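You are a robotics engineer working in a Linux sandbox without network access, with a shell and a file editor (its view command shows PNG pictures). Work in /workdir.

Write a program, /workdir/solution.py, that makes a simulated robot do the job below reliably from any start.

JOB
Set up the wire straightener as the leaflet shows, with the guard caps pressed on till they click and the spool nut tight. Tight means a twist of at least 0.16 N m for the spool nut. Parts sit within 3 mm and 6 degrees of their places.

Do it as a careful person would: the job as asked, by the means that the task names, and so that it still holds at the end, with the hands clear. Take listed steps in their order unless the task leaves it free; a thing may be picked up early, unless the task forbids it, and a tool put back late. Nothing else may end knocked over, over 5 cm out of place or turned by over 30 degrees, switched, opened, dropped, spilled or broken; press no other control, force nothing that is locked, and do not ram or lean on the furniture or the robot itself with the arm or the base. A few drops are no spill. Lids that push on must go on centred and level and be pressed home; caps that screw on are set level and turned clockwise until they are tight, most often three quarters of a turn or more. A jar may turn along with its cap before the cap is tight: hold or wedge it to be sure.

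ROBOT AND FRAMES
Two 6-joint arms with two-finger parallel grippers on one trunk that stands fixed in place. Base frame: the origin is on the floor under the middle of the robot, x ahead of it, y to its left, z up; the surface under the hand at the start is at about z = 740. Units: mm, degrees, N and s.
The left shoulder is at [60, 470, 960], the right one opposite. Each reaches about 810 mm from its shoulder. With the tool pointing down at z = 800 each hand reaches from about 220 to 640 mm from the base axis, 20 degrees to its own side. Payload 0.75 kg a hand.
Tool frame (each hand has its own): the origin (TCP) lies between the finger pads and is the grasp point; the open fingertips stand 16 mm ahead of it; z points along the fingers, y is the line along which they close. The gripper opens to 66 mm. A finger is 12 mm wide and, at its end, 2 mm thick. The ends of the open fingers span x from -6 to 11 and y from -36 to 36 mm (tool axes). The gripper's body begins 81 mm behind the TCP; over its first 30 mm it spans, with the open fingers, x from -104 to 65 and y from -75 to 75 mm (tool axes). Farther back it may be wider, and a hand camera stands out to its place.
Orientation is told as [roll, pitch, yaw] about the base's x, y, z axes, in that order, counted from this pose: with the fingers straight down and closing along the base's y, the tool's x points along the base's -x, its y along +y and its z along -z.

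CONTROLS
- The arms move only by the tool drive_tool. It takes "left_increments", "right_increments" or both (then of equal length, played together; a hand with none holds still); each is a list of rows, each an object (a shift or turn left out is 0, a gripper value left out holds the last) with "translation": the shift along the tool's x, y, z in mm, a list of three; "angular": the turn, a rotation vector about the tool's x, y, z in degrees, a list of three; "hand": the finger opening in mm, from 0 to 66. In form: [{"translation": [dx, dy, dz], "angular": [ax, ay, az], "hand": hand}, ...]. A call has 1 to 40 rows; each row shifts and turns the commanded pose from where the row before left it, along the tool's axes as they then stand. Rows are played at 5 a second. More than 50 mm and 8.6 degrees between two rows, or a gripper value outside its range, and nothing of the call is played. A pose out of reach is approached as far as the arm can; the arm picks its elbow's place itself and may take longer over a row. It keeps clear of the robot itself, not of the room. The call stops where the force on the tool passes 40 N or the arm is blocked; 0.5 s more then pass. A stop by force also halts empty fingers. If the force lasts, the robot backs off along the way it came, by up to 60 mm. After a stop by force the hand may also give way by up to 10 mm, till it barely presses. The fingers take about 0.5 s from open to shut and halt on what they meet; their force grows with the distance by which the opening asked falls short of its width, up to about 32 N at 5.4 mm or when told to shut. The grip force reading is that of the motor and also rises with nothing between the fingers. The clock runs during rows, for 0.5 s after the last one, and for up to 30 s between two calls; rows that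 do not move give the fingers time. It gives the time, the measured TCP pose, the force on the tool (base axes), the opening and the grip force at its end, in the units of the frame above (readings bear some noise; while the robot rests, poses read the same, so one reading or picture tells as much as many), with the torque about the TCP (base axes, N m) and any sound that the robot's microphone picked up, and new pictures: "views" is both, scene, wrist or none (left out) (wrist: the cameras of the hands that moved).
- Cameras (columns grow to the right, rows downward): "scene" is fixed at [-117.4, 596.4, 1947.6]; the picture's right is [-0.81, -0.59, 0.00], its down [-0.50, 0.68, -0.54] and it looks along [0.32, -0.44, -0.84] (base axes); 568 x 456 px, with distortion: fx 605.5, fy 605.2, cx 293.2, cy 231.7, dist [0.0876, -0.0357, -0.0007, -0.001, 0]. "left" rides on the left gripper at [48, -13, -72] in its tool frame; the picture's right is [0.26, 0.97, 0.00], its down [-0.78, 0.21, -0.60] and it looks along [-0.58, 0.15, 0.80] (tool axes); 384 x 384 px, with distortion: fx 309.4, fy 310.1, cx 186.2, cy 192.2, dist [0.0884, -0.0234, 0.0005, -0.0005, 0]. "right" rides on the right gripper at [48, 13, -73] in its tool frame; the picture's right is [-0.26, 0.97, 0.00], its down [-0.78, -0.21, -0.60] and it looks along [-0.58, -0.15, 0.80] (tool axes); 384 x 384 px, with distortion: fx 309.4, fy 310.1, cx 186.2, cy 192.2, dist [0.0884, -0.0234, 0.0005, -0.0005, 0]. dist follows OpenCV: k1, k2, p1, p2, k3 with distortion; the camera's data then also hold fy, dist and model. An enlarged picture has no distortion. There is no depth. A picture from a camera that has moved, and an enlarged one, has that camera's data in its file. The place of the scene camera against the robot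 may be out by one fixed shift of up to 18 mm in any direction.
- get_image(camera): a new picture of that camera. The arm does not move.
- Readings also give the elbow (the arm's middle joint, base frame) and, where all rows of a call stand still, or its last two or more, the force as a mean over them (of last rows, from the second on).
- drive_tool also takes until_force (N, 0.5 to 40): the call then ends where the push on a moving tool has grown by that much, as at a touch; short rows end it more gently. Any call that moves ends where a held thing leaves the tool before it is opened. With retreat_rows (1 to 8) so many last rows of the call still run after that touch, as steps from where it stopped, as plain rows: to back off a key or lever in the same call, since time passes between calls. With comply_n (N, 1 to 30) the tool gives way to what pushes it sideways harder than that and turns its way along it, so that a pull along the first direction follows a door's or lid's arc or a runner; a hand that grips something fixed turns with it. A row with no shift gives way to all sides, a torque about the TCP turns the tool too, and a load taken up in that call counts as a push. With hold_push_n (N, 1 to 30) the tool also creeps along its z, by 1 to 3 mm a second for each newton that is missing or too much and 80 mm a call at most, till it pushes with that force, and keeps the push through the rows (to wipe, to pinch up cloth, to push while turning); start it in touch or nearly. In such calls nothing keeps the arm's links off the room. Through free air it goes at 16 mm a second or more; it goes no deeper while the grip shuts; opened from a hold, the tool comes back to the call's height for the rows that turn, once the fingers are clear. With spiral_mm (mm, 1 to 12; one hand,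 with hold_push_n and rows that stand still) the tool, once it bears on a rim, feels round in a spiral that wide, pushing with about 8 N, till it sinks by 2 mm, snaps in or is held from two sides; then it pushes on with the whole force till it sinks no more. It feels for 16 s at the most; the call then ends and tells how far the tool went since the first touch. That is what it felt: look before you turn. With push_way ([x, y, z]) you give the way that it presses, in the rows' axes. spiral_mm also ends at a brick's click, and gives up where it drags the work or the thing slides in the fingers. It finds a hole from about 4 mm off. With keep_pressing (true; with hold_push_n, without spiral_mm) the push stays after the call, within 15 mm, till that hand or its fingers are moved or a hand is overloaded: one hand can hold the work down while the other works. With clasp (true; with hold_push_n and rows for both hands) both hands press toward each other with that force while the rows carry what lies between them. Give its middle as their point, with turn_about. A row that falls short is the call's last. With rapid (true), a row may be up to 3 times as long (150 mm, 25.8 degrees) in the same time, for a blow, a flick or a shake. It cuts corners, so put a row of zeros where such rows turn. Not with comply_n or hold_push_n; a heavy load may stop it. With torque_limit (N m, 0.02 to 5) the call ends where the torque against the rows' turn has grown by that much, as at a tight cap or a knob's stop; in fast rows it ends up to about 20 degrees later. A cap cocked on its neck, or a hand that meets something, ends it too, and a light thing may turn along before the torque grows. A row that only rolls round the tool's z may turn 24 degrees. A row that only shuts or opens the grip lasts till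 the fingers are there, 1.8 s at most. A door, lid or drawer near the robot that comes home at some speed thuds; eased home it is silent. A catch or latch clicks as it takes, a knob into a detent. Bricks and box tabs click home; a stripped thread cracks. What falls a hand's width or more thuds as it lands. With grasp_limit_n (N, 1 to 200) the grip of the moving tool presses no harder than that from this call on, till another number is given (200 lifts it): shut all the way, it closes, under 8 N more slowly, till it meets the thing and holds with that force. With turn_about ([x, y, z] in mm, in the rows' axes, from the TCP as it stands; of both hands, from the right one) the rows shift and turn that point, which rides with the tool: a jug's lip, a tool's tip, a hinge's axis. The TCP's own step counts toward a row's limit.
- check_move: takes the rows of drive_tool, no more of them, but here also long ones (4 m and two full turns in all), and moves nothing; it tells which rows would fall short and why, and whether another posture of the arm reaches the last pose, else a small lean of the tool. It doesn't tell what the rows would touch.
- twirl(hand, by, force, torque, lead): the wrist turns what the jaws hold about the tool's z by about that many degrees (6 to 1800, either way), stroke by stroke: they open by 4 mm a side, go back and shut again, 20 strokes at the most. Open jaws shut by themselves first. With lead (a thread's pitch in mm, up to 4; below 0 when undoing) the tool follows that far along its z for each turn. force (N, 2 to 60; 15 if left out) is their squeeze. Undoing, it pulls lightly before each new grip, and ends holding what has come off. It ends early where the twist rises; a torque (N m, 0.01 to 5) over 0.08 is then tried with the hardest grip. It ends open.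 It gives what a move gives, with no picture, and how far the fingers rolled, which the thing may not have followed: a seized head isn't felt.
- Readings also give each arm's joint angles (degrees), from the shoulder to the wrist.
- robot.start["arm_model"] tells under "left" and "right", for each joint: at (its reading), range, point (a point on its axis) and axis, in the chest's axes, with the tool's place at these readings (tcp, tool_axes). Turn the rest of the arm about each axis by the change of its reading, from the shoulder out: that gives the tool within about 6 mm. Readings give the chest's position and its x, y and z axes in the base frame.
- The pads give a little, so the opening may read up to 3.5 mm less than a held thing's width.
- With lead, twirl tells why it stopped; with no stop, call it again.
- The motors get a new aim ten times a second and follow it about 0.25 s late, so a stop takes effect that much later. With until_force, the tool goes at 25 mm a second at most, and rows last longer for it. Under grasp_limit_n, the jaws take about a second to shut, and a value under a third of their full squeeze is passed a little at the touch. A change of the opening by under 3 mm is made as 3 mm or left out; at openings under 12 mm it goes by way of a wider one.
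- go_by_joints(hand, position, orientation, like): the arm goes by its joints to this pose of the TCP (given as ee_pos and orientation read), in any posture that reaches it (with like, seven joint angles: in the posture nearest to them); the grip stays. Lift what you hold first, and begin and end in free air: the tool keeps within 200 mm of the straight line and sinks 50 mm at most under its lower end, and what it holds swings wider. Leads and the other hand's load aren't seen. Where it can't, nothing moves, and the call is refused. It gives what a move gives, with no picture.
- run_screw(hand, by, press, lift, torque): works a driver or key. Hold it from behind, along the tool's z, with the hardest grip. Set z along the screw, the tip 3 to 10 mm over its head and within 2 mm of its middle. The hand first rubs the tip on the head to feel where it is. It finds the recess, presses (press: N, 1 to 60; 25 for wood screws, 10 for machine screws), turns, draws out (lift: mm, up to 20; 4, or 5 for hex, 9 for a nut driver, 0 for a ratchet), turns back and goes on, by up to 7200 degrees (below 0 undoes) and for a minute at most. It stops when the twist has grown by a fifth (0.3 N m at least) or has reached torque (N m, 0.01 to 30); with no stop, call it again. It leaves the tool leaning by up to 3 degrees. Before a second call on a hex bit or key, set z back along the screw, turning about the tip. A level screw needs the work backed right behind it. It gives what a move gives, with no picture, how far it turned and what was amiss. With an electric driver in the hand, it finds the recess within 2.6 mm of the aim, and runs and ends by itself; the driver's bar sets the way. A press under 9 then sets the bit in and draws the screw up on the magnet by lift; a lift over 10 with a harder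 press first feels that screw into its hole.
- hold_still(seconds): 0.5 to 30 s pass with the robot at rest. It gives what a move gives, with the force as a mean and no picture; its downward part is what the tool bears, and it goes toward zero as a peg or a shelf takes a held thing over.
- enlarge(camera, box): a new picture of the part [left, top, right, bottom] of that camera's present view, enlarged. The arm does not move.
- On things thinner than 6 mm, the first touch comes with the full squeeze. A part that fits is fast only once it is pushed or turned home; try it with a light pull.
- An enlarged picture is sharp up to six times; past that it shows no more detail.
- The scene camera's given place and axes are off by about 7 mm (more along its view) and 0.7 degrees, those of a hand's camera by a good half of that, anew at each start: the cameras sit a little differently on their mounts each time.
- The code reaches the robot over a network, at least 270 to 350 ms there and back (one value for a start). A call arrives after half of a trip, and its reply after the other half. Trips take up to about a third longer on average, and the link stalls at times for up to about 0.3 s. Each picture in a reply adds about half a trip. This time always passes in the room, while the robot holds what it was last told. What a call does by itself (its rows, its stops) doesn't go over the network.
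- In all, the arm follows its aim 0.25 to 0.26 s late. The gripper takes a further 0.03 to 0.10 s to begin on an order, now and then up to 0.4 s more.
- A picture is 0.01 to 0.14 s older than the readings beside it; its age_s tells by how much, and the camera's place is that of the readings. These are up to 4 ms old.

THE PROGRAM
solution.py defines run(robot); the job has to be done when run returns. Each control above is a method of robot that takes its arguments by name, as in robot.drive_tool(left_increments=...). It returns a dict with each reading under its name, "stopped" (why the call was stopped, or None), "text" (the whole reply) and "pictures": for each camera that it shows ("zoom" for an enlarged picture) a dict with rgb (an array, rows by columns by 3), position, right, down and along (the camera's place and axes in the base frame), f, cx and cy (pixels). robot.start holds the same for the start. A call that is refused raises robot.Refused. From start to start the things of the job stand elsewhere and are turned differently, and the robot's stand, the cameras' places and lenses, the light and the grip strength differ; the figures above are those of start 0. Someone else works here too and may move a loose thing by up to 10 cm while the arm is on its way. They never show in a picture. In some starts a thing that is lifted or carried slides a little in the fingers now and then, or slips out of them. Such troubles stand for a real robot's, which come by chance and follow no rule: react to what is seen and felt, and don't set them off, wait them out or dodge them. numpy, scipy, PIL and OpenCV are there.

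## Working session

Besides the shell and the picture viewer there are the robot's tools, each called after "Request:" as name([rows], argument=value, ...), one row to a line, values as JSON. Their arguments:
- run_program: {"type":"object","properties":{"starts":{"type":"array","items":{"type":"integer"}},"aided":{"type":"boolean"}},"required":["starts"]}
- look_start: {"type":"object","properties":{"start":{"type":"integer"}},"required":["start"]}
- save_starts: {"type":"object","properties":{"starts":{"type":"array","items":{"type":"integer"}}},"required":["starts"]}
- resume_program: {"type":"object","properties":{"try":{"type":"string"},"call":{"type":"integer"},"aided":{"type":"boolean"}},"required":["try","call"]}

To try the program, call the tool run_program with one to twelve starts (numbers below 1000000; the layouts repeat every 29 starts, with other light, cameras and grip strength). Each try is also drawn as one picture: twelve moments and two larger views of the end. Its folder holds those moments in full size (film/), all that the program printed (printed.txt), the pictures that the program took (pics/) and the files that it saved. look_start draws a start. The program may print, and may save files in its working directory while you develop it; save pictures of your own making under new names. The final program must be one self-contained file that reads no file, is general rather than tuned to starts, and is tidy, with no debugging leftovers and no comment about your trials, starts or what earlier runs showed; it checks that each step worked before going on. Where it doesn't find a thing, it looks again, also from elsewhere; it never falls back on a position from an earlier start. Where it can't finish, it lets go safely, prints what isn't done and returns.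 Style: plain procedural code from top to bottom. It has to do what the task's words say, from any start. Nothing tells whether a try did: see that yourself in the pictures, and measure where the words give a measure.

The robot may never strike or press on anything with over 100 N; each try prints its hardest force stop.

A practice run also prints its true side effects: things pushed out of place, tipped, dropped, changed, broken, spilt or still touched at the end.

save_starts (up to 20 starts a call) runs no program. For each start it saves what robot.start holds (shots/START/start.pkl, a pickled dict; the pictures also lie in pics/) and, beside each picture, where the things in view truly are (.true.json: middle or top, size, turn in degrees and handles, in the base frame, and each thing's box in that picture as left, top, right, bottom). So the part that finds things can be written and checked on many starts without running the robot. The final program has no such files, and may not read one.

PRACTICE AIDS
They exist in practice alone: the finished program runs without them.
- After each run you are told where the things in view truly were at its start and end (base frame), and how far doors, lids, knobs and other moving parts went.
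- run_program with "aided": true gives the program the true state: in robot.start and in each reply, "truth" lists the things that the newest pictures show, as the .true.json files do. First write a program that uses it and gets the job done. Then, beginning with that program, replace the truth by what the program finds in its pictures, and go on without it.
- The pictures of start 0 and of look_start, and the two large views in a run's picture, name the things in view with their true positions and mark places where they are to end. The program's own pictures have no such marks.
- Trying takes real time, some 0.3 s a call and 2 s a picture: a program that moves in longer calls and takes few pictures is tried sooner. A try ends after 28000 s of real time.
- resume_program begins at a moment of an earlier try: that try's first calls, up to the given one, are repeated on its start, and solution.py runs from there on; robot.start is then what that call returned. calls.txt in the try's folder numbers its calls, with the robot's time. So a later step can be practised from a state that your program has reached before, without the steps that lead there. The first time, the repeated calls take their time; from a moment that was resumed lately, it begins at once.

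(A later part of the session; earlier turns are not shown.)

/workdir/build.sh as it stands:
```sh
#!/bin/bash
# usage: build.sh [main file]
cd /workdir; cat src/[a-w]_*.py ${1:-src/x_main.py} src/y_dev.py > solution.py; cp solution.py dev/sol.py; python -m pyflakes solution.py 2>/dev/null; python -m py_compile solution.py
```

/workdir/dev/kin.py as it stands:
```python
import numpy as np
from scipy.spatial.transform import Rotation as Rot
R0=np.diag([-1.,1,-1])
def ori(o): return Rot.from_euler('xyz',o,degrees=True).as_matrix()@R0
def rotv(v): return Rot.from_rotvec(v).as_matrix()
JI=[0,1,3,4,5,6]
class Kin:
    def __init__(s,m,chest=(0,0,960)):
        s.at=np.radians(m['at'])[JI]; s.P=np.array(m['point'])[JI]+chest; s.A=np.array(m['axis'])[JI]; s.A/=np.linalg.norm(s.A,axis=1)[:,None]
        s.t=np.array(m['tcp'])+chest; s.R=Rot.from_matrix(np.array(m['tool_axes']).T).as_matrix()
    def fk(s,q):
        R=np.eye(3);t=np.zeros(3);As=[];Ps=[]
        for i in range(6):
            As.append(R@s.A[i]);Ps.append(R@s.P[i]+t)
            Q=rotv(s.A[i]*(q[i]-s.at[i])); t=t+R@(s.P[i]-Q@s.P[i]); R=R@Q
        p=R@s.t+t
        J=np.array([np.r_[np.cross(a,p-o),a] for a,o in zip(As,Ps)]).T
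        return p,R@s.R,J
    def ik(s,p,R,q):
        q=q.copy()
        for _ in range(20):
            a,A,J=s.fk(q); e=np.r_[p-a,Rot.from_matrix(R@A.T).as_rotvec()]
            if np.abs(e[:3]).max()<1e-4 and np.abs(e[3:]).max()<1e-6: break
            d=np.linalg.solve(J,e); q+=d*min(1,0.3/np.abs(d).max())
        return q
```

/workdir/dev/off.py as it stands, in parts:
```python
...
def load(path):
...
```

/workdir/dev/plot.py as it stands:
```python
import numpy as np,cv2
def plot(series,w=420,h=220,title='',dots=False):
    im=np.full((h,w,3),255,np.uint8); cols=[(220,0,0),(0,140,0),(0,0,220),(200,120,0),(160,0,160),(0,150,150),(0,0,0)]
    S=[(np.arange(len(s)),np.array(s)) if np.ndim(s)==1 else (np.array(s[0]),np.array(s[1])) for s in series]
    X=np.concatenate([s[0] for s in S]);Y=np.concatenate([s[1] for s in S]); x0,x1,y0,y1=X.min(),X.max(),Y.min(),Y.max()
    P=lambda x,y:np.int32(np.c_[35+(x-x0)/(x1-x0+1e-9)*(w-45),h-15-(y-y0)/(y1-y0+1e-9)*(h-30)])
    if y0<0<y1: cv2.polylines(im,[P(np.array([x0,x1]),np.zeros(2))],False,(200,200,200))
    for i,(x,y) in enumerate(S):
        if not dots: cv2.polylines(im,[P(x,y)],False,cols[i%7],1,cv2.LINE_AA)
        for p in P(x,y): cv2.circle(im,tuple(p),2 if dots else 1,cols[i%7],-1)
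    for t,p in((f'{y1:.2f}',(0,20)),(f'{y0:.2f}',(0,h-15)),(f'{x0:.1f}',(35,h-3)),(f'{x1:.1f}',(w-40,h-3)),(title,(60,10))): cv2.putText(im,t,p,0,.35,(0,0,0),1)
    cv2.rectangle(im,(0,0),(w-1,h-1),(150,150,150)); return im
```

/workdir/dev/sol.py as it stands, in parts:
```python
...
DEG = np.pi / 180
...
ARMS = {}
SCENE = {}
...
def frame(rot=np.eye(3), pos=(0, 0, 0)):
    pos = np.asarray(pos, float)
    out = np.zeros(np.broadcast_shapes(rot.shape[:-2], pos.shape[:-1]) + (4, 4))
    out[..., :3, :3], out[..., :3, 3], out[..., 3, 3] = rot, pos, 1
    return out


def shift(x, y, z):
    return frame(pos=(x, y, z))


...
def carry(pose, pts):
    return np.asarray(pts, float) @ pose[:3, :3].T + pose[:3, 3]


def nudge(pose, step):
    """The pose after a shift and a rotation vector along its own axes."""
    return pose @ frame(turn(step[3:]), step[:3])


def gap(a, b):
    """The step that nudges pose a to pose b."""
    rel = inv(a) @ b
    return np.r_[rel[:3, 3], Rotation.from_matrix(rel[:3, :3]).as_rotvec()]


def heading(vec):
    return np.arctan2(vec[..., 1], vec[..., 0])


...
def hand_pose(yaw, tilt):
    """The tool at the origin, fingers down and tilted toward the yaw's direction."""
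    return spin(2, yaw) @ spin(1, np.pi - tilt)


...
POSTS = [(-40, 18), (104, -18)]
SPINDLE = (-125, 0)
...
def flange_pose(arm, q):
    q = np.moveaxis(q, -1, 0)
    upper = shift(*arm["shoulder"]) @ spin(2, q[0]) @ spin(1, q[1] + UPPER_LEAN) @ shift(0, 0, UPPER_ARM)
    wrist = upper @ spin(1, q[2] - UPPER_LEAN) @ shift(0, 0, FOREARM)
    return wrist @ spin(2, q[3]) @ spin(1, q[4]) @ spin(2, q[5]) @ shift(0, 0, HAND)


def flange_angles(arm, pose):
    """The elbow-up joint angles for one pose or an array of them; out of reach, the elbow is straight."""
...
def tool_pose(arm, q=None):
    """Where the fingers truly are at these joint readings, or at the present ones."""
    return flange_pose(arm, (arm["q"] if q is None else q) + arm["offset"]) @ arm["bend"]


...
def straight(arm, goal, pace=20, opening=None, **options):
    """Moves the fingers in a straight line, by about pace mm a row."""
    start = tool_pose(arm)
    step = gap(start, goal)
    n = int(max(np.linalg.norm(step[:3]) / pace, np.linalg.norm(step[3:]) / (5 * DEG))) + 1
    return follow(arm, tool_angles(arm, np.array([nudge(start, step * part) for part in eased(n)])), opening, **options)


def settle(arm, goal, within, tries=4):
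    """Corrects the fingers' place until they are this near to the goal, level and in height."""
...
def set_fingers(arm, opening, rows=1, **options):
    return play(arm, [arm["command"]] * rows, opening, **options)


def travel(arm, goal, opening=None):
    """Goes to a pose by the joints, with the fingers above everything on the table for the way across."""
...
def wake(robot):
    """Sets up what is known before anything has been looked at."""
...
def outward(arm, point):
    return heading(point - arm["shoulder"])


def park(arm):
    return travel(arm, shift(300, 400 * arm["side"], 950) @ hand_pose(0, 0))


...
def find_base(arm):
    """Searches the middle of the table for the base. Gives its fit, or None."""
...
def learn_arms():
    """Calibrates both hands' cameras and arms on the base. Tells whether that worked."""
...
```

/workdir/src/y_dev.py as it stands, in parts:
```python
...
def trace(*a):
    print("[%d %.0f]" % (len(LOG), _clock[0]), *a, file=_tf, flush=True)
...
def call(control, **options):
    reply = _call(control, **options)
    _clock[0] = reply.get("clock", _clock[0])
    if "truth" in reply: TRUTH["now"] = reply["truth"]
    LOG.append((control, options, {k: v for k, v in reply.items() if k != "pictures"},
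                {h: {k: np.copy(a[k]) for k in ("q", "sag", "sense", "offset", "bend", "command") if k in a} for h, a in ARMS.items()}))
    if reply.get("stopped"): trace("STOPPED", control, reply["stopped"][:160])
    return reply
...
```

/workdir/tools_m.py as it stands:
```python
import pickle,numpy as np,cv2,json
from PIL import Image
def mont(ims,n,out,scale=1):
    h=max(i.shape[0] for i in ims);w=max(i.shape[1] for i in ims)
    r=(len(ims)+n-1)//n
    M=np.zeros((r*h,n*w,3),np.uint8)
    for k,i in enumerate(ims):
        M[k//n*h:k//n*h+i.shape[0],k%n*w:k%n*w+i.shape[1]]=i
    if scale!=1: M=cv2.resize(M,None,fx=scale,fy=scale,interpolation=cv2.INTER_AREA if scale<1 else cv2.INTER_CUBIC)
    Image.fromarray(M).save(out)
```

Request:
run_program(starts=[8,17,3,0,25,11], aided=true)

```text
start 8: the program ran to its end; ended at 194 s after 114 calls; force stops 0; side effects: none; picture: runs/009_start8/film.png
truly, at the start (base frame, mm): straightener base middle [398.0, -4.0, 779.0], turned -73.0 degrees; brake ring middle [520.0, 271.0, 752.0], turned -21.0 degrees; brass roller middle [333.0, -182.0, 750.0], turned -180.0 degrees; nylon roller middle [375.0, -399.0, 758.0], turned -45.0 degrees; brass roller middle [379.0, -255.0, 758.0], turned 113.0 degrees; nylon roller middle [322.0, -452.0, 753.0], turned -147.0 degrees; brass roller middle [349.0, -354.0, 758.0], turned 111.0 degrees; roller guard middle [475.0, -320.0, 764.0], turned -90.0 degrees; wire guide middle [320.0, 290.0, 773.0], turned -90.0 degrees; wire guide middle [320.0, 225.0, 773.0], turned -90.0 degrees; spool nut middle [428.0, 320.0, 757.0], turned -74.0 degrees; guard cap middle [425.0, 162.0, 748.0], turned 114.0 degrees; guard cap middle [428.0, 445.0,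 748.0], turned -88.0 degrees; roller board middle [395.0, -320.0, 750.0], turned -90.0 degrees; spool board middle [395.0, 310.0, 751.0], turned -90.0 degrees
truly, at the end (base frame, mm): straightener base middle [398.0, -4.0, 779.0], turned -73.0 degrees; brake ring middle [520.0, 271.0, 752.0], turned -21.0 degrees; wire spool middle [307.0, 428.0, 766.0], turned 117.0 degrees; brass roller middle [333.0, -182.0, 750.0], turned -180.0 degrees; nylon roller middle [375.0, -399.0, 758.0], turned -45.0 degrees; brass roller middle [379.0, -255.0, 758.0], turned 113.0 degrees; nylon roller middle [322.0, -452.0, 753.0], turned -147.0 degrees; brass roller middle [349.0, -354.0, 758.0], turned 111.0 degrees; roller guard middle [475.0, -320.0, 764.0], turned -90.0 degrees; wire guide middle [320.0, 290.0, 773.0], turned -90.0 degrees; wire guide middle [320.0, 225.0, 773.0], turned -90.0 degrees; spool nut middle [428.0, 320.0, 757.0], turned -74.0 degrees; guard cap middle [425.0, 162.0, 748.0], turned 114.0 degrees; guard cap middle [428.0, 445.0, 748.0], turned -88.0 degrees; spool board middle [395.0, 310.0, 751.0], turned -90.0 degrees; roller board middle [395.0, -320.0, 750.0], turned -90.0 degrees

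start 17: the program ran to its end; ended at 192 s after 106 calls; force stops 0; side effects: none; picture: runs/009_start17/film.png
truly, at the start (base frame, mm): straightener base middle [550.0, -26.0, 779.0], turned 11.0 degrees; brake ring middle [709.0, 429.0, 752.0], turned 123.0 degrees; wire spool middle [580.0, 259.0, 766.0], turned 20.0 degrees; brass roller middle [534.0, -213.0, 758.0], turned -59.0 degrees; nylon roller middle [674.0, -201.0, 758.0], turned -3.0 degrees; brass roller middle [597.0, -176.0, 750.0], turned 9.0 degrees; nylon roller middle [460.0, -439.0, 749.0], turned -158.0 degrees; brass roller middle [503.0, -402.0, 758.0], turned 89.0 degrees; roller guard middle [675.0, -320.0, 764.0], turned -90.0 degrees; wire guide middle [515.0, 289.0, 773.0], turned -87.0 degrees; wire guide middle [519.0, 225.0, 773.0], turned -87.0 degrees; spool nut middle [492.0, 178.0, 751.0], turned 168.0 degrees; guard cap middle [477.0, 459.0, 748.0], turned -153.0 degrees; guard cap middle [601.0, 464.0, 748.0], turned 15.0 degrees; roller board middle [595.0, -320.0, 750.0], turned -90.0 degrees; spool board middle [589.0, 313.0, 751.0], turned -87.0 degrees
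truly, at the end (base frame, mm): straightener base middle [550.0, -26.0, 779.0], turned 11.0 degrees; brake ring middle [709.0, 429.0, 752.0], turned 123.0 degrees; wire spool middle [580.0, 259.0, 766.0], turned 20.0 degrees; brass roller middle [534.0, -213.0, 758.0], turned -59.0 degrees; nylon roller middle [674.0, -201.0, 758.0], turned -3.0 degrees; brass roller middle [597.0, -176.0, 750.0], turned 9.0 degrees; nylon roller middle [460.0, -439.0, 749.0], turned -158.0 degrees; brass roller middle [503.0, -402.0, 758.0], turned 89.0 degrees; roller guard middle [675.0, -320.0, 764.0], turned -90.0 degrees; wire guide middle [515.0, 289.0, 773.0], turned -87.0 degrees; wire guide middle [519.0, 225.0, 773.0], turned -87.0 degrees; spool nut middle [492.0, 178.0, 751.0], turned 168.0 degrees; guard cap middle [477.0, 459.0, 748.0], turned -153.0 degrees; guard cap middle [601.0, 464.0, 748.0], turned 15.0 degrees; spool board middle [589.0, 313.0, 751.0], turned -87.0 degrees; roller board middle [595.0, -320.0, 750.0], turned -90.0 degrees

start 3: the program ran to its end; ended at 184 s after 106 calls; force stops 0; side effects: none; picture: runs/009_start3/film.png
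truly, at the start (base frame, mm): straightener base middle [575.0, 15.0, 779.0], turned -44.0 degrees; brake ring middle [460.0, 416.0, 750.0], turned -162.0 degrees; wire spool middle [731.0, 408.0, 763.0], turned 14.0 degrees; brass roller middle [568.0, -234.0, 758.0], turned -42.0 degrees; nylon roller middle [490.0, -249.0, 758.0], turned -102.0 degrees; brass roller middle [546.0, -278.0, 758.0], turned -125.0 degrees; nylon roller middle [519.0, -421.0, 758.0], turned -171.0 degrees; brass roller middle [605.0, -385.0, 758.0], turned 43.0 degrees; roller guard middle [670.0, -358.0, 764.0], turned -98.0 degrees; wire guide middle [520.0, 290.0, 773.0], turned -90.0 degrees; wire guide middle [520.0, 225.0, 773.0], turned -90.0 degrees; spool nut middle [463.0, 263.0, 749.0], turned -1.0 degrees; guard cap middle [562.0, 259.0, 757.0], turned 19.0 degrees; guard cap middle [646.0, 357.0, 757.0], turned 80.0 degrees; spool board middle [595.0, 310.0, 751.0], turned -90.0 degrees; roller board middle [591.0, -347.0, 750.0], turned -98.0 degrees
truly, at the end (base frame, mm): straightener base middle [575.0, 15.0, 779.0], turned -44.0 degrees; brake ring middle [460.0, 416.0, 750.0], turned -162.0 degrees; wire spool middle [731.0, 408.0, 763.0], turned 14.0 degrees; brass roller middle [568.0, -234.0, 758.0], turned -42.0 degrees; nylon roller middle [490.0, -249.0, 758.0], turned -102.0 degrees; brass roller middle [546.0, -278.0, 758.0], turned -125.0 degrees; nylon roller middle [519.0, -421.0, 758.0], turned -171.0 degrees; brass roller middle [605.0, -385.0, 758.0], turned 43.0 degrees; roller guard middle [670.0, -358.0, 764.0], turned -98.0 degrees; wire guide middle [520.0, 290.0, 773.0], turned -90.0 degrees; wire guide middle [520.0, 225.0, 773.0],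 turned -90.0 degrees; spool nut middle [463.0, 263.0, 749.0], turned -1.0 degrees; guard cap middle [562.0, 259.0, 757.0], turned 19.0 degrees; guard cap middle [646.0, 357.0, 757.0], turned 80.0 degrees; roller board middle [591.0, -347.0, 750.0], turned -98.0 degrees; spool board middle [595.0, 310.0, 751.0], turned -90.0 degrees

start 0: the program ran to its end; ended at 181 s after 106 calls; force stops 0; side effects: none; picture: runs/009_start0/film.png
truly, at the start (base frame, mm): straightener base middle [332.0, -13.0, 779.0], turned 93.0 degrees; brake ring middle [337.0, 426.0, 752.0], turned 108.0 degrees; wire spool middle [445.0, 263.0, 766.0], turned -169.0 degrees; brass roller middle [367.0, -300.0, 758.0], turned -170.0 degrees; nylon roller middle [303.0, -308.0, 758.0], turned -138.0 degrees; brass roller middle [351.0, -347.0, 758.0], turned -76.0 degrees; nylon roller middle [416.0, -367.0, 758.0], turned 15.0 degrees; brass roller middle [319.0, -375.0, 758.0], turned -148.0 degrees; roller guard middle [472.0, -329.0, 764.0], turned -77.0 degrees; wire guide middle [305.0, 282.0, 773.0], turned -92.0 degrees; wire guide middle [303.0, 217.0, 773.0], turned -92.0 degrees; spool nut middle [499.0, 374.0, 757.0], turned -167.0 degrees; guard cap middle [528.0, 255.0, 748.0], turned 25.0 degrees; guard cap middle [278.0, 188.0, 757.0], turned -75.0 degrees; spool board middle [381.0, 299.0, 751.0], turned -92.0 degrees; roller board middle [394.0, -347.0, 750.0], turned -77.0 degrees
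truly, at the end (base frame, mm): straightener base middle [332.0, -13.0, 779.0], turned 93.0 degrees; brake ring middle [337.0, 426.0, 752.0], turned 108.0 degrees; wire spool middle [445.0, 263.0, 766.0], turned -169.0 degrees; brass roller middle [367.0, -300.0, 758.0], turned -170.0 degrees; nylon roller middle [303.0, -308.0, 758.0], turned -138.0 degrees; brass roller middle [351.0, -347.0, 758.0], turned -76.0 degrees; nylon roller middle [416.0, -367.0, 758.0], turned 15.0 degrees; brass roller middle [319.0, -375.0, 758.0], turned -148.0 degrees; roller guard middle [472.0, -329.0, 764.0], turned -77.0 degrees; wire guide middle [305.0, 282.0, 773.0], turned -92.0 degrees; wire guide middle [303.0, 217.0, 773.0], turned -92.0 degrees; spool nut middle [499.0, 374.0, 757.0], turned -167.0 degrees; guard cap middle [528.0, 255.0, 748.0], turned 25.0 degrees; guard cap middle [278.0, 188.0, 757.0], turned -75.0 degrees; roller board middle [394.0, -347.0, 750.0], turned -77.0 degrees; spool board middle [381.0, 299.0, 751.0], turned -92.0 degrees

start 25: the program ran to its end; ended at 181 s after 106 calls; force stops 0; side effects: none; picture: runs/009_start25/film.png
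truly, at the start (base frame, mm): straightener base middle [477.0, 35.0, 779.0], turned -169.0 degrees; brake ring middle [444.0, 442.0, 751.0], turned 91.0 degrees; wire spool middle [599.0, 365.0, 766.0], turned 150.0 degrees; brass roller middle [459.0, -292.0, 758.0], turned -19.0 degrees; nylon roller middle [485.0, -394.0, 758.0], turned 84.0 degrees; brass roller middle [468.0, -191.0, 749.0], turned 59.0 degrees; nylon roller middle [349.0, -352.0, 750.0], turned 82.0 degrees; brass roller middle [570.0, -220.0, 758.0], turned -176.0 degrees; roller guard middle [568.0, -331.0, 764.0], turned -89.0 degrees; wire guide middle [420.0, 290.0, 773.0], turned -90.0 degrees; wire guide middle [420.0, 225.0, 773.0], turned -90.0 degrees; spool nut middle [493.0, 294.0, 757.0], turned 30.0 degrees; guard cap middle [403.0, 181.0, 749.0], turned 2.0 degrees; guard cap middle [580.0, 177.0, 748.0], turned -44.0 degrees; roller board middle [488.0, -332.0, 750.0], turned -89.0 degrees; spool board middle [495.0, 310.0, 751.0], turned -90.0 degrees
truly, at the end (base frame, mm): straightener base middle [477.0, 35.0, 779.0], turned -169.0 degrees; brake ring middle [444.0, 442.0, 751.0], turned 91.0 degrees; wire spool middle [599.0, 365.0, 766.0], turned 150.0 degrees; brass roller middle [459.0, -292.0, 758.0], turned -19.0 degrees; nylon roller middle [485.0, -394.0, 758.0], turned 84.0 degrees; brass roller middle [468.0, -191.0, 749.0], turned 59.0 degrees; nylon roller middle [349.0, -352.0, 750.0], turned 82.0 degrees; brass roller middle [570.0, -220.0, 758.0], turned -176.0 degrees; roller guard middle [568.0, -331.0, 764.0], turned -89.0 degrees; wire guide middle [420.0, 290.0, 773.0], turned -90.0 degrees; wire guide middle [420.0, 225.0, 773.0], turned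 -90.0 degrees; spool nut middle [493.0, 294.0, 757.0], turned 30.0 degrees; guard cap middle [403.0, 181.0, 749.0], turned 2.0 degrees; guard cap middle [580.0, 177.0, 748.0], turned -44.0 degrees; roller board middle [488.0, -332.0, 750.0], turned -89.0 degrees; spool board middle [495.0, 310.0, 751.0], turned -90.0 degrees

start 11: the program ran to its end; ended at 184 s after 106 calls; force stops 0; side effects: none; picture: runs/009_start11/film.png
truly, at the start (base frame, mm): straightener base middle [402.0, -59.0, 779.0], turned -102.0 degrees; brake ring middle [528.0, 135.0, 752.0], turned 133.0 degrees; wire spool middle [524.0, 274.0, 766.0], turned 82.0 degrees; brass roller middle [378.0, -328.0, 758.0], turned 44.0 degrees; nylon roller middle [314.0, -461.0, 758.0], turned -154.0 degrees; brass roller middle [420.0, -286.0, 758.0], turned 63.0 degrees; nylon roller middle [337.0, -382.0, 758.0], turned -167.0 degrees; brass roller middle [381.0, -468.0, 758.0], turned -13.0 degrees; roller guard middle [504.0, -372.0, 764.0], turned -87.0 degrees; wire guide middle [370.0, 240.0, 773.0], turned -90.0 degrees; wire guide middle [370.0, 175.0, 773.0], turned -90.0 degrees; spool nut middle [451.0, 306.0, 757.0], turned -15.0 degrees; guard cap middle [400.0, 394.0, 748.0], turned -167.0 degrees; guard cap middle [293.0, 205.0, 748.0], turned -117.0 degrees; roller board middle [424.0, -376.0, 750.0], turned -87.0 degrees; spool board middle [445.0, 260.0, 751.0], turned -90.0 degrees
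truly, at the end (base frame, mm): straightener base middle [402.0, -59.0, 779.0], turned -102.0 degrees; brake ring middle [528.0, 135.0, 752.0], turned 133.0 degrees; wire spool middle [524.0, 274.0, 766.0], turned 82.0 degrees; brass roller middle [378.0, -328.0, 758.0], turned 44.0 degrees; nylon roller middle [314.0, -461.0, 758.0], turned -154.0 degrees; brass roller middle [420.0, -286.0, 758.0], turned 63.0 degrees; nylon roller middle [337.0, -382.0, 758.0], turned -167.0 degrees; brass roller middle [381.0, -468.0, 758.0], turned -13.0 degrees; roller guard middle [504.0, -372.0, 764.0], turned -87.0 degrees; wire guide middle [370.0, 240.0, 773.0], turned -90.0 degrees; wire guide middle [370.0, 175.0, 773.0], turned -90.0 degrees; spool nut middle [451.0, 306.0, 757.0], turned -15.0 degrees; guard cap middle [293.0, 205.0, 748.0], turned -117.0 degrees; roller board middle [424.0, -376.0, 750.0], turned -87.0 degrees; spool board middle [445.0, 260.0, 751.0], turned -90.0 degrees
```

```bash
cd /workdir; cut -c1-200 runs/009_start8/trace.txt | grep -v "calibrate\|view" | head -48; for s in 8 17 3 0 25 11; do grep "calibrate" runs/009_start$s/trace.txt | tail -1 | cut -c1-220;  grep "ok\|mount\|STOP\|spot" runs/009_start$s/trace.txt | cut -c1-150 | sed 's/np.float64//g'; done
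```

```text
[11 17] mount left [-0.06  1.12  0.72 -0.    0.    0.01] [np.float64(0.98), np.float64(0.98), np.float64(0.98)]
[13 21] spot 491 8 [257. 280.] [np.float64(0.17), np.float64(0.18), np.float64(0.17), np.float64(0.16), np.float64(0.17), np.float64(0.17)]
[15 25] spot 504 -64 [185. 306.] [np.float64(0.19), np.float64(0.19)]
[17 28] spot 403 -8 [ 89. 322.] [np.float64(0.54), np.float64(0.91)]
[37 68] mount right [-2.31 -0.84  3.13 -0.    0.    0.  ] [np.float64(0.98), np.float64(0.98), np.float64(0.98)]
[39 72] spot 434 -49 [160. 406.] [np.float64(0.22), np.float64(0.18)]
[41 75] spot 445 -64 [237. 411.] [np.float64(0.19), np.float64(0.18)]
[43 78] spot 386 -20 [ 86. 304.] [np.float64(0.47), np.float64(0.95)]
[56 112] ok True [398.57  -1.18 758.  ] -72.0161617707623
[67 130] trav [0.9  0.05 3.76]
[68 131]    15 [-1.12 -0.46  0.11]
[69 132]    8 [-0.41 -0.48 -0.62]
[70 133]    4 [0.17 0.69 0.75]
[71 134]    2 [0.58 0.49 0.34]
[72 135]    1 [0.78 0.48 0.84]
[73 136]    0 [0.89 0.08 0.34]
[74 137]    0 [-0.01 -0.11  1.14]
[75 138]    0 [ 0.21 -1.52  1.12]
[76 141] trav [-2.54  2.34 -0.53]
[77 142]    15 [-0.78  1.08 -2.69]
[78 143]    8 [-1.05  0.67 -0.41]
[79 144]    4 [-0.52 -1.05  0.48]
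[80 145]    2 [-0.32 -0.65  1.78]
[81 146]    1 [ 0.28 -0.65  1.47]
[82 147]    0 [1.98 0.68 0.85]
[83 148]    0 [ 0.59 -1.45 -0.75]
[84 150]    0 [ 0.48 -1.05 -0.55]
[96 171] trav [2.33 0.22 1.27]
[97 172]    15 [ 0.05 -0.63 -1.22]
[98 173]    8 [-0.09 -0.92 -0.24]
[99 174]    4 [-0.17 -0.18 -0.15]
[100 175]    2 [0.14 0.71 0.83]
[101 176]    1 [0.89 2.36 1.35]
[102 177]    0 [ 0.07 -0.67  0.72]
[103 178]    0 [ 1.25 -0.21  0.66]
[104 179]    0 [-0.85  0.41  0.04]
[105 182] trav [-1.45 -0.46 -0.7 ]
[106 183]    15 [-2.5   0.01 -0.79]
[107 184]    8 [-0.94  2.1  -0.68]
[108 185]    4 [ 1.27 -1.39  0.58]
[109 186]    2 [ 1.64 -0.13  1.24]
[110 187]    1 [-0.29  1.   -0.04]
[111 188]    0 [-1.7   1.32 -1.  ]
[112 190]    0 [-1.14 -1.12 -0.52]
[113 191]    0 [-0.22 -1.4   0.3 ]
[114 194] real 302
[55 107] calibrate [0.7 1.2 0.3 0.6 1.1 0.5 0.9 0.5 0.4 0.4 0.5 1.  0.5 0.7] [array([ 0.6, -0.1,  0.4, -0.2,  0.7,  3.2]), array([ 1.4, -0.2,  0.3, -1.7, -2.1, -1.4])]
[11 17] mount left [-0.06  1.12  0.72 -0.    0.    0.01] [(0.98), (0.98), (0.98)]
[13 21] spot 491 8 [257. 280.] [(0.17), (0.18), (0.17), (0.16), (0.17), (0.17)]
[15 25] spot 504 -64 [185. 306.] [(0.19), (0.19)]
[17 28] spot 403 -8 [ 89. 322.] [(0.54), (0.91)]
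[37 68] mount right [-2.31 -0.84  3.13 -0.    0.    0.  ] [(0.98), (0.98), (0.98)]
[39 72] spot 434 -49 [160. 406.] [(0.22), (0.18)]
[41 75] spot 445 -64 [237. 411.] [(0.19), (0.18)]
[43 78] spot 386 -20 [ 86. 304.] [(0.47), (0.95)]
[56 112] ok True [398.57  -1.18 758.  ] -72.0161617707623
[47 100] calibrate [0.5 0.6 1.  0.6 0.7 1.2 1.  1.3 0.8 0.7 0.7 1.  0.6 1.9] [array([ 1.5, -0.2,  0.7, -3.5, -0.7,  1.2]), array([-1. , -0.2,  0. ,  2.7, -0.6, -0.3])]
[11 18] mount left [ 3.3  -3.6  -3.92  0.   -0.   -0.01] [(0.96), (0.96), (0.96)]
[13 22] spot 567 -18 [334.  92.] [(0.87), (0.44)]
[33 65] mount right [ 3.62 -3.55 -1.71  0.    0.01  0.  ] [(0.95), (0.95), (0.95)]
[35 69] spot 555 -36 [320.  87.] [(0.84), (0.37)]
[48 105] ok True [552.51 -25.88 758.  ] 11.40427101790031
[47 96] calibrate [0.6 1.  3.9 0.9 0.8 0.7 0.7 0.4 0.5 0.6 0.4 0.9 0.7 0.5] [array([ 0.8, -0.1,  0.1, -0.8,  1.2, -0.8]), array([ 1.5,  0.2, -0.1, -2.6, -1.6, -2.1])]
[11 17] mount left [-2.03  2.31  0.   -0.   -0.01  0.01] [(0.95), (0.95), (0.95)]
[13 21] spot 581 4 [ 91. 330.] [(0.49), (0.85)]
[33 61] mount right [ 1.22 -6.47  0.64  0.    0.01 -0.01] [(0.97), (0.97), (0.97)]
[35 65] spot 552 -4 [ 90. 302.] [(0.48), (0.87)]
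[48 103] ok True [574.89  19.95 758.  ] -42.97299394304256
[47 96] calibrate [1.3 0.6 0.4 0.4 0.5 0.7 1.8 0.8 0.3 0.9 0.7 1.2 0.7 0.6] [array([ 1.9, -0.2,  0.4, -2.7,  2. , -0.1]), array([ 0.6,  0.2, -0.1,  0. , -1.2,  3.5])]
[11 16] mount left [-2.27  0.15 -1.01 -0.   -0.    0.01] [(0.97), (0.97), (0.97)]
[13 20] spot 343 -42 [ 87. 255.] [(0.57), (0.97), (0.97), (0.48), (0.47), (0.36)]
[33 61] mount right [-2.71  0.49  1.08  0.    0.   -0.  ] [(0.99), (0.99), (0.99)]
[35 66] spot 324 21 [ 83. 218.] [(0.65), (0.43), (0.98), (0.74), (0.66), (0.65)]
[48 101] ok True [331.16  -9.55 758.  ] 93.73605959286478
[47 94] calibrate [1.  1.3 0.7 0.9 0.6 0.9 1.4 0.5 0.6 0.5 0.7 0.9 0.5 1.4] [array([-0.2, -0.3,  0.1, -1.9, -1.7, -0.6]), array([-1.1, -0.2,  0.4,  0.5,  1.7,  2.6])]
[11 17] mount left [ 0.01 -0.09 -3.53 -0.   -0.01  0.01] [(0.91), (0.91), (0.91)]
[13 21] spot 481 50 [316.  86.] [(0.5), (0.91)]
[33 60] mount right [-1.47 -4.24  6.38 -0.01  0.01  0.  ] [(0.98), (0.98), (0.98)]
[35 64] spot 480 52 [328.  91.] [(0.56), (0.94)]
[48 99] ok True [478.25  29.31 758.  ] -169.42376994923933
[47 98] calibrate [0.3 0.9 0.6 0.5 0.6 0.5 0.7 0.7 0.5 0.2 0.6 0.8 0.2 1.2] [array([-0.6,  0.2, -0.5, -0.6, -0.3,  2.9]), array([ 0.3, -0. ,  0.5, -2.6,  1.8,  2.5])]
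[11 17] mount left [ 0.93  1.75 -2.63 -0.   -0.01 -0.  ] [(0.95), (0.95), (0.95)]
[13 21] spot 411 -21 [254.  90.] [(0.51), (0.31), (0.52), (0.95), (0.95), (0.59)]
[33 62] mount right [ 8.08  3.42 -6.78 -0.01  0.   -0.  ] [(0.98), (0.98), (0.98)]
[35 67] spot 402 -1 [255.  89.] [(0.47), (0.37), (0.33), (0.57), (0.57), (0.97)]
[48 102] ok True [397.63 -64.49 758.  ] -102.83326453204263
```

```bash
cd /workdir && cat > tmp/p.py <<'E'
import sys;sys.path[:0]=['/workdir/dev','/workdir']
from sol import *
from plot import plot
from tools_m import mont
np.set_printoptions(precision=2, suppress=True, linewidth=200)
Z=[];S=[]
for s in (8,17,3,0,25,11):
    D=pickle.load(open(f'runs/009_start{s}/log.pkl','rb'));L=D['log']
    for a,b in zip(L,L[1:]):
        if b[0]!='drive_tool': continue
        h=[k for k in b[1] if 'incr' in k][0].split('_')[0]; rows=b[1][h+'_increments']; arm=D['arms'][h]
        dq=(b[3][h]['q']-a[3][h]['q'])/DEG; c0=flange_angles(arm,a[3][h]['command']);c1=flange_angles(arm,b[3][h]['command'])
        if np.abs(c1-c0).max()<1e-6: Z.append(dq)
        elif len(rows)==1: S.append([dq,(c1-c0)/DEG,(c1-b[3][h]['q'])/DEG,(c1-a[3][h]['q'])/DEG,b[3][h]['q']/DEG,(b[3][h]['sag'])/DEG])
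print(np.std(Z,0),np.abs(Z).max(0),len(Z))
S=np.array(S)
ims=[plot([(S[:,3,j],S[:,0,j])],500,330,f'j{j} x=cmd-q_before y=dq',True) for j in range(6)]
mont(ims,3,'tmp/a.png')
E
python tmp/p.py
```

```text
[0.07 0.16 0.25 0.13 0.22 0.15] [0.26 0.56 0.9  0.32 0.85 0.42] 36
```

View /workdir/tmp/a.png

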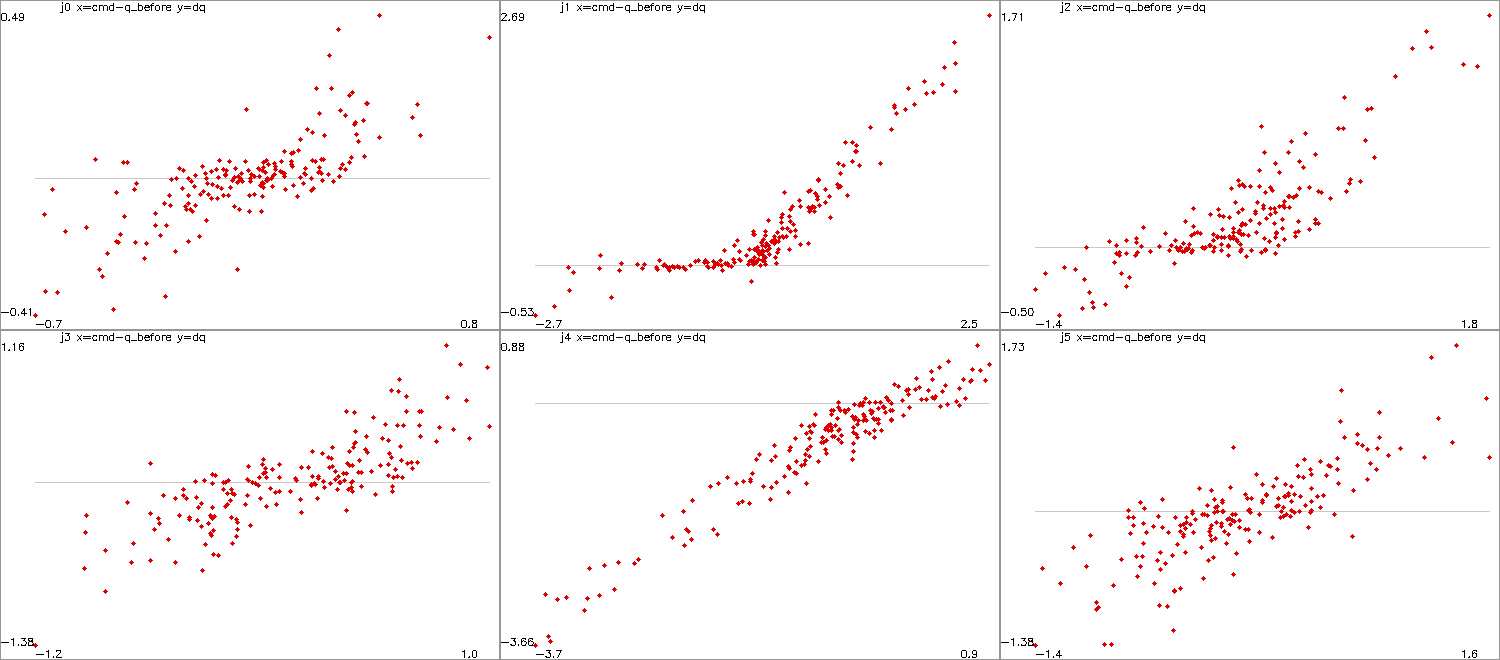

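```bash
cd /workdir && cat > tmp/p.py <<'E'
import sys;sys.path[:0]=['/workdir/dev','/workdir']
from sol import *
from plot import plot
from tools_m import mont
from kin import ori
np.set_printoptions(precision=2, suppress=True, linewidth=200)
L=pickle.load(open(f'runs/008_start21/log.pkl','rb'))
arm={'shoulder':np.array([60,470,960.])};h='left'
C=frame(ori([0,0,0]),[380,250,900]);R=[]
for n,k,o in L[3:182]:
    if n=='drive_tool':
        for r in k[h+'_increments']: C=nudge(C,np.r_[r['translation'],np.radians(r['angular'])])
    E=frame(ori(o[h+'_orientation']),o[h+'_ee_pos']);q=flange_angles(arm,E)
    J=np.array([gap(E,flange_pose(arm,q+1e-5*e))/1e-5 for e in np.eye(6)]).T
    W=np.r_[E[:3,:3].T@o[h+'_wrist_force']/1000,E[:3,:3].T@o[h+'_ft_torque']]
    R.append([(flange_angles(arm,C)-q)/DEG,J.T@W,q/DEG])
R=np.array(R)
ims=[]
for j in range(6):
    ims+=[plot([(R[a:a+60,0,j],R[a:a+60,1,j]) for a in (0,60,120)],400,220,f'j{j} x=cmd-q y=tau',True),plot([R[:120,0,j],-R[:120,1,j]*np.std(R[:120,0,j])/np.std(R[:120,1,j])],1000,220,'')]
mont([np.hstack(ims[2*j:2*j+2]) for j in range(6)],1,'tmp/a.png')
E
python tmp/p.py
```

```text
(no output)
```

View /workdir/tmp/a.png

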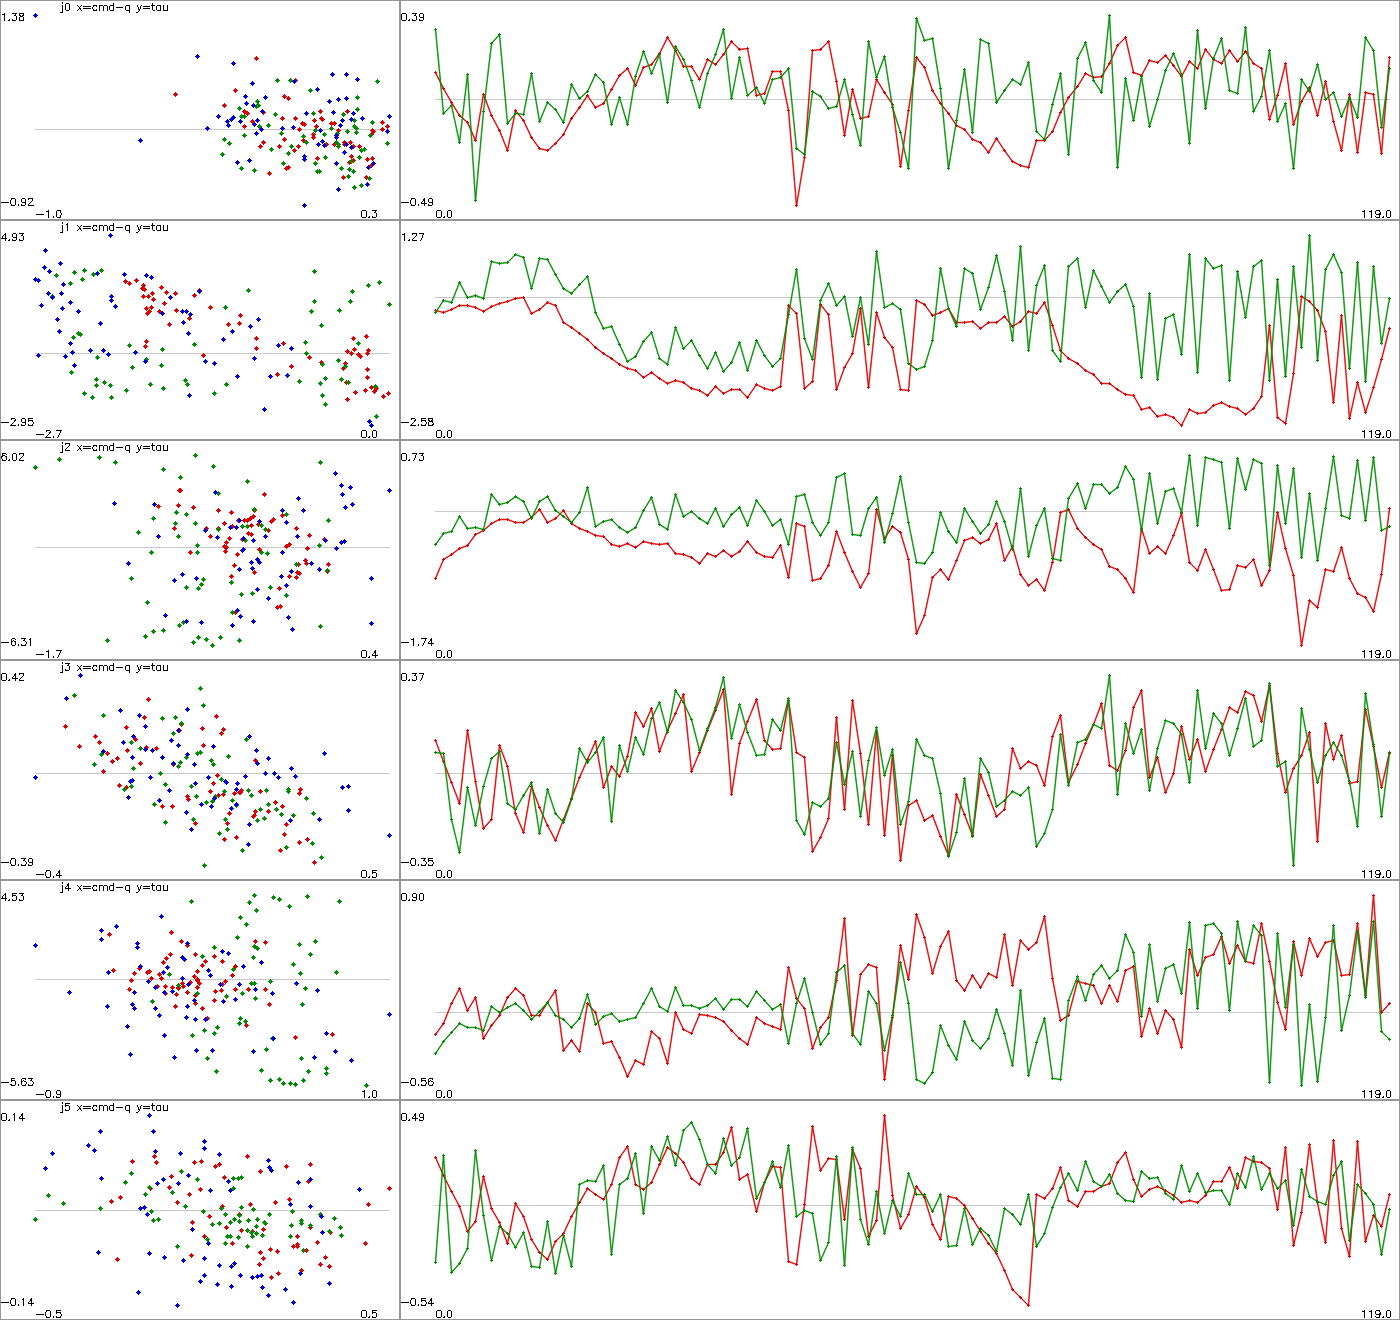

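```bash
cd /workdir && cat > tmp/m2.py <<'E'
def run(robot):
    wake(robot)
    ok = learn_arms()
    arm = ARMS["right"]
    for p in ((400, -300, 830), (570, -250, 830)):
        g = shift(*p) @ hand_pose(.4, .2)
        travel(arm, shift(0, 0, 30) @ g); straight(arm, g)
        for n in (1, 1, 1, 1, 1, 1, 0, 0, 0, 4, 4, 4, 4):
            set_fingers(arm, None, n) if n else call("hold_still", seconds=.5)
            trace("zero", n, (g - tool_pose(arm))[:3, 3], arm["force"])
    park(arm)
    for k in range(2):
        B = SCENE["base"]
        opts = [(np.linalg.norm((carry(B, p) - a["shoulder"])[:2]), h, p) for h, a in ARMS.items() for p in ((*SPINDLE, 14), (*POSTS[1], 20))]
        _, h, p = min(opts); arm = ARMS[h]; P = carry(B, p)
        way = B[:3, 1] * np.sign(-B[1, 1]) if k == 0 else B[:3, 0] * np.sign(p[0])
        yaw = heading(way) + np.pi / 2
        if np.cos(yaw - outward(arm, P)) < 0: yaw += np.pi
        g = shift(*P) @ hand_pose(yaw, 0); g = shift(0, 0, 4) @ g
        trace("grip", h, p, P, way)
        travel(arm, shift(0, 0, 60) @ g, 36); straight(arm, shift(0, 0, 20) @ g); straight(arm, g); settle(arm, g, (1.5, 2))
        set_fingers(arm, 0, 3)
        for i in range(1, 8 if k == 0 else 4):
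            r = straight(arm, shift(*(way * 18 * i)) @ g, pace=6, free=False)
            trace("drag", (tool_pose(arm) - g)[:3, 3], arm["force"], arm["width"], r[h + "_finger_force"])
            if r["stopped"]: break
        straight(arm, tool_pose(arm), free=False)
        set_fingers(arm, 36, 2); straight(arm, shift(0, 0, 70) @ tool_pose(arm))
        f = find_base(arm); SCENE["base"] = f["pose"]; trace("base", f["pose"][:3, 3], heading(f["pose"][:, 0]) / DEG)
        park(arm)
E
./build.sh tmp/m2.py
```

```text
(no output)
```

Request:
run_program(starts=[25,19], aided=true)

```text
start 25: the program ran to its end; ended at 194 s after 106 calls; force stops 1, the hardest at 40 N; side effects: none; picture: runs/010_start25/film.png
truly, at the start (base frame, mm): straightener base middle [477.0, 35.0, 779.0], turned -169.0 degrees; brake ring middle [444.0, 442.0, 751.0], turned 91.0 degrees; wire spool middle [599.0, 365.0, 766.0], turned 150.0 degrees; brass roller middle [459.0, -292.0, 758.0], turned -19.0 degrees; nylon roller middle [485.0, -394.0, 758.0], turned 84.0 degrees; brass roller middle [468.0, -191.0, 749.0], turned 59.0 degrees; nylon roller middle [349.0, -352.0, 750.0], turned 82.0 degrees; brass roller middle [570.0, -220.0, 758.0], turned -176.0 degrees; roller guard middle [568.0, -331.0, 764.0], turned -89.0 degrees; wire guide middle [420.0, 290.0, 773.0], turned -90.0 degrees; wire guide middle [420.0, 225.0, 773.0], turned -90.0 degrees; spool nut middle [493.0, 294.0, 757.0], turned 30.0 degrees; guard cap middle [403.0, 181.0, 749.0], turned 2.0 degrees; guard cap middle [580.0, 177.0, 748.0], turned -44.0 degrees; roller board middle [488.0, -332.0, 750.0], turned -89.0 degrees; spool board middle [495.0, 310.0, 751.0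], turned -90.0 degrees
truly, at the end (base frame, mm): straightener base middle [467.0, 41.0, 779.0], turned -171.0 degrees; brake ring middle [444.0, 442.0, 751.0], turned 91.0 degrees; wire spool middle [599.0, 365.0, 766.0], turned 150.0 degrees; brass roller middle [459.0, -292.0, 758.0], turned -19.0 degrees; nylon roller middle [485.0, -394.0, 758.0], turned 84.0 degrees; brass roller middle [468.0, -191.0, 749.0], turned 59.0 degrees; nylon roller middle [349.0, -352.0, 750.0], turned 82.0 degrees; brass roller middle [570.0, -220.0, 758.0], turned -176.0 degrees; roller guard middle [568.0, -331.0, 764.0], turned -89.0 degrees; wire guide middle [420.0, 290.0, 773.0], turned -90.0 degrees; wire guide middle [420.0, 225.0, 773.0], turned -90.0 degrees; spool nut middle [493.0, 294.0, 757.0], turned 30.0 degrees; guard cap middle [403.0, 181.0, 749.0], turned 2.0 degrees; guard cap middle [580.0, 177.0, 748.0], turned -44.0 degrees; roller board middle [488.0, -332.0, 750.0], turned -89.0 degrees; spool board middle [495.0, 310.0, 751.0], turned -90.0 degrees

start 19: the program ran to its end; ended at 204 s after 111 calls; force stops 0; side effects: none; picture: runs/010_start19/film.png
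truly, at the start (base frame, mm): straightener base middle [463.0, -83.0, 779.0], turned -13.0 degrees; brake ring middle [543.0, 174.0, 754.0], turned -89.0 degrees; wire spool middle [561.0, 384.0, 766.0], turned 101.0 degrees; brass roller middle [427.0, -275.0, 758.0], turned 24.0 degrees; nylon roller middle [352.0, -413.0, 750.0], turned 84.0 degrees; brass roller middle [504.0, -381.0, 758.0], turned -69.0 degrees; nylon roller middle [454.0, -457.0, 758.0], turned 138.0 degrees; brass roller middle [394.0, -363.0, 758.0], turned 172.0 degrees; roller guard middle [575.0, -370.0, 764.0], turned -90.0 degrees; wire guide middle [390.0, 257.0, 773.0], turned -90.0 degrees; wire guide middle [390.0, 192.0, 773.0], turned -90.0 degrees; spool nut middle [582.0, 257.0, 757.0], turned 147.0 degrees; guard cap middle [492.0, 395.0, 757.0], turned -47.0 degrees; guard cap middle [363.0, 286.0, 757.0], turned -22.0 degrees; roller board middle [495.0, -370.0, 750.0], turned -90.0 degrees; spool board middle [465.0, 277.0, 751.0], turned -90.0 degrees
truly, at the end (base frame, mm): straightener base middle [414.0, -160.0, 779.0], turned 15.0 degrees; brake ring middle [543.0, 174.0, 754.0], turned -89.0 degrees; wire spool middle [561.0, 384.0, 766.0], turned 101.0 degrees; brass roller middle [427.0, -275.0, 758.0], turned 24.0 degrees; nylon roller middle [352.0, -413.0, 750.0], turned 84.0 degrees; brass roller middle [504.0, -381.0, 758.0], turned -69.0 degrees; nylon roller middle [454.0, -457.0, 758.0], turned 138.0 degrees; brass roller middle [394.0, -363.0, 758.0], turned 172.0 degrees; roller guard middle [575.0, -370.0, 764.0], turned -90.0 degrees; wire guide middle [390.0, 257.0, 773.0], turned -90.0 degrees; wire guide middle [390.0, 192.0, 773.0], turned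 -90.0 degrees; spool nut middle [582.0, 257.0, 757.0], turned 147.0 degrees; guard cap middle [492.0, 395.0, 757.0], turned -47.0 degrees; guard cap middle [363.0, 286.0, 757.0], turned -22.0 degrees; roller board middle [495.0, -370.0, 750.0], turned -90.0 degrees; spool board middle [465.0, 277.0, 751.0], turned -90.0 degrees
```

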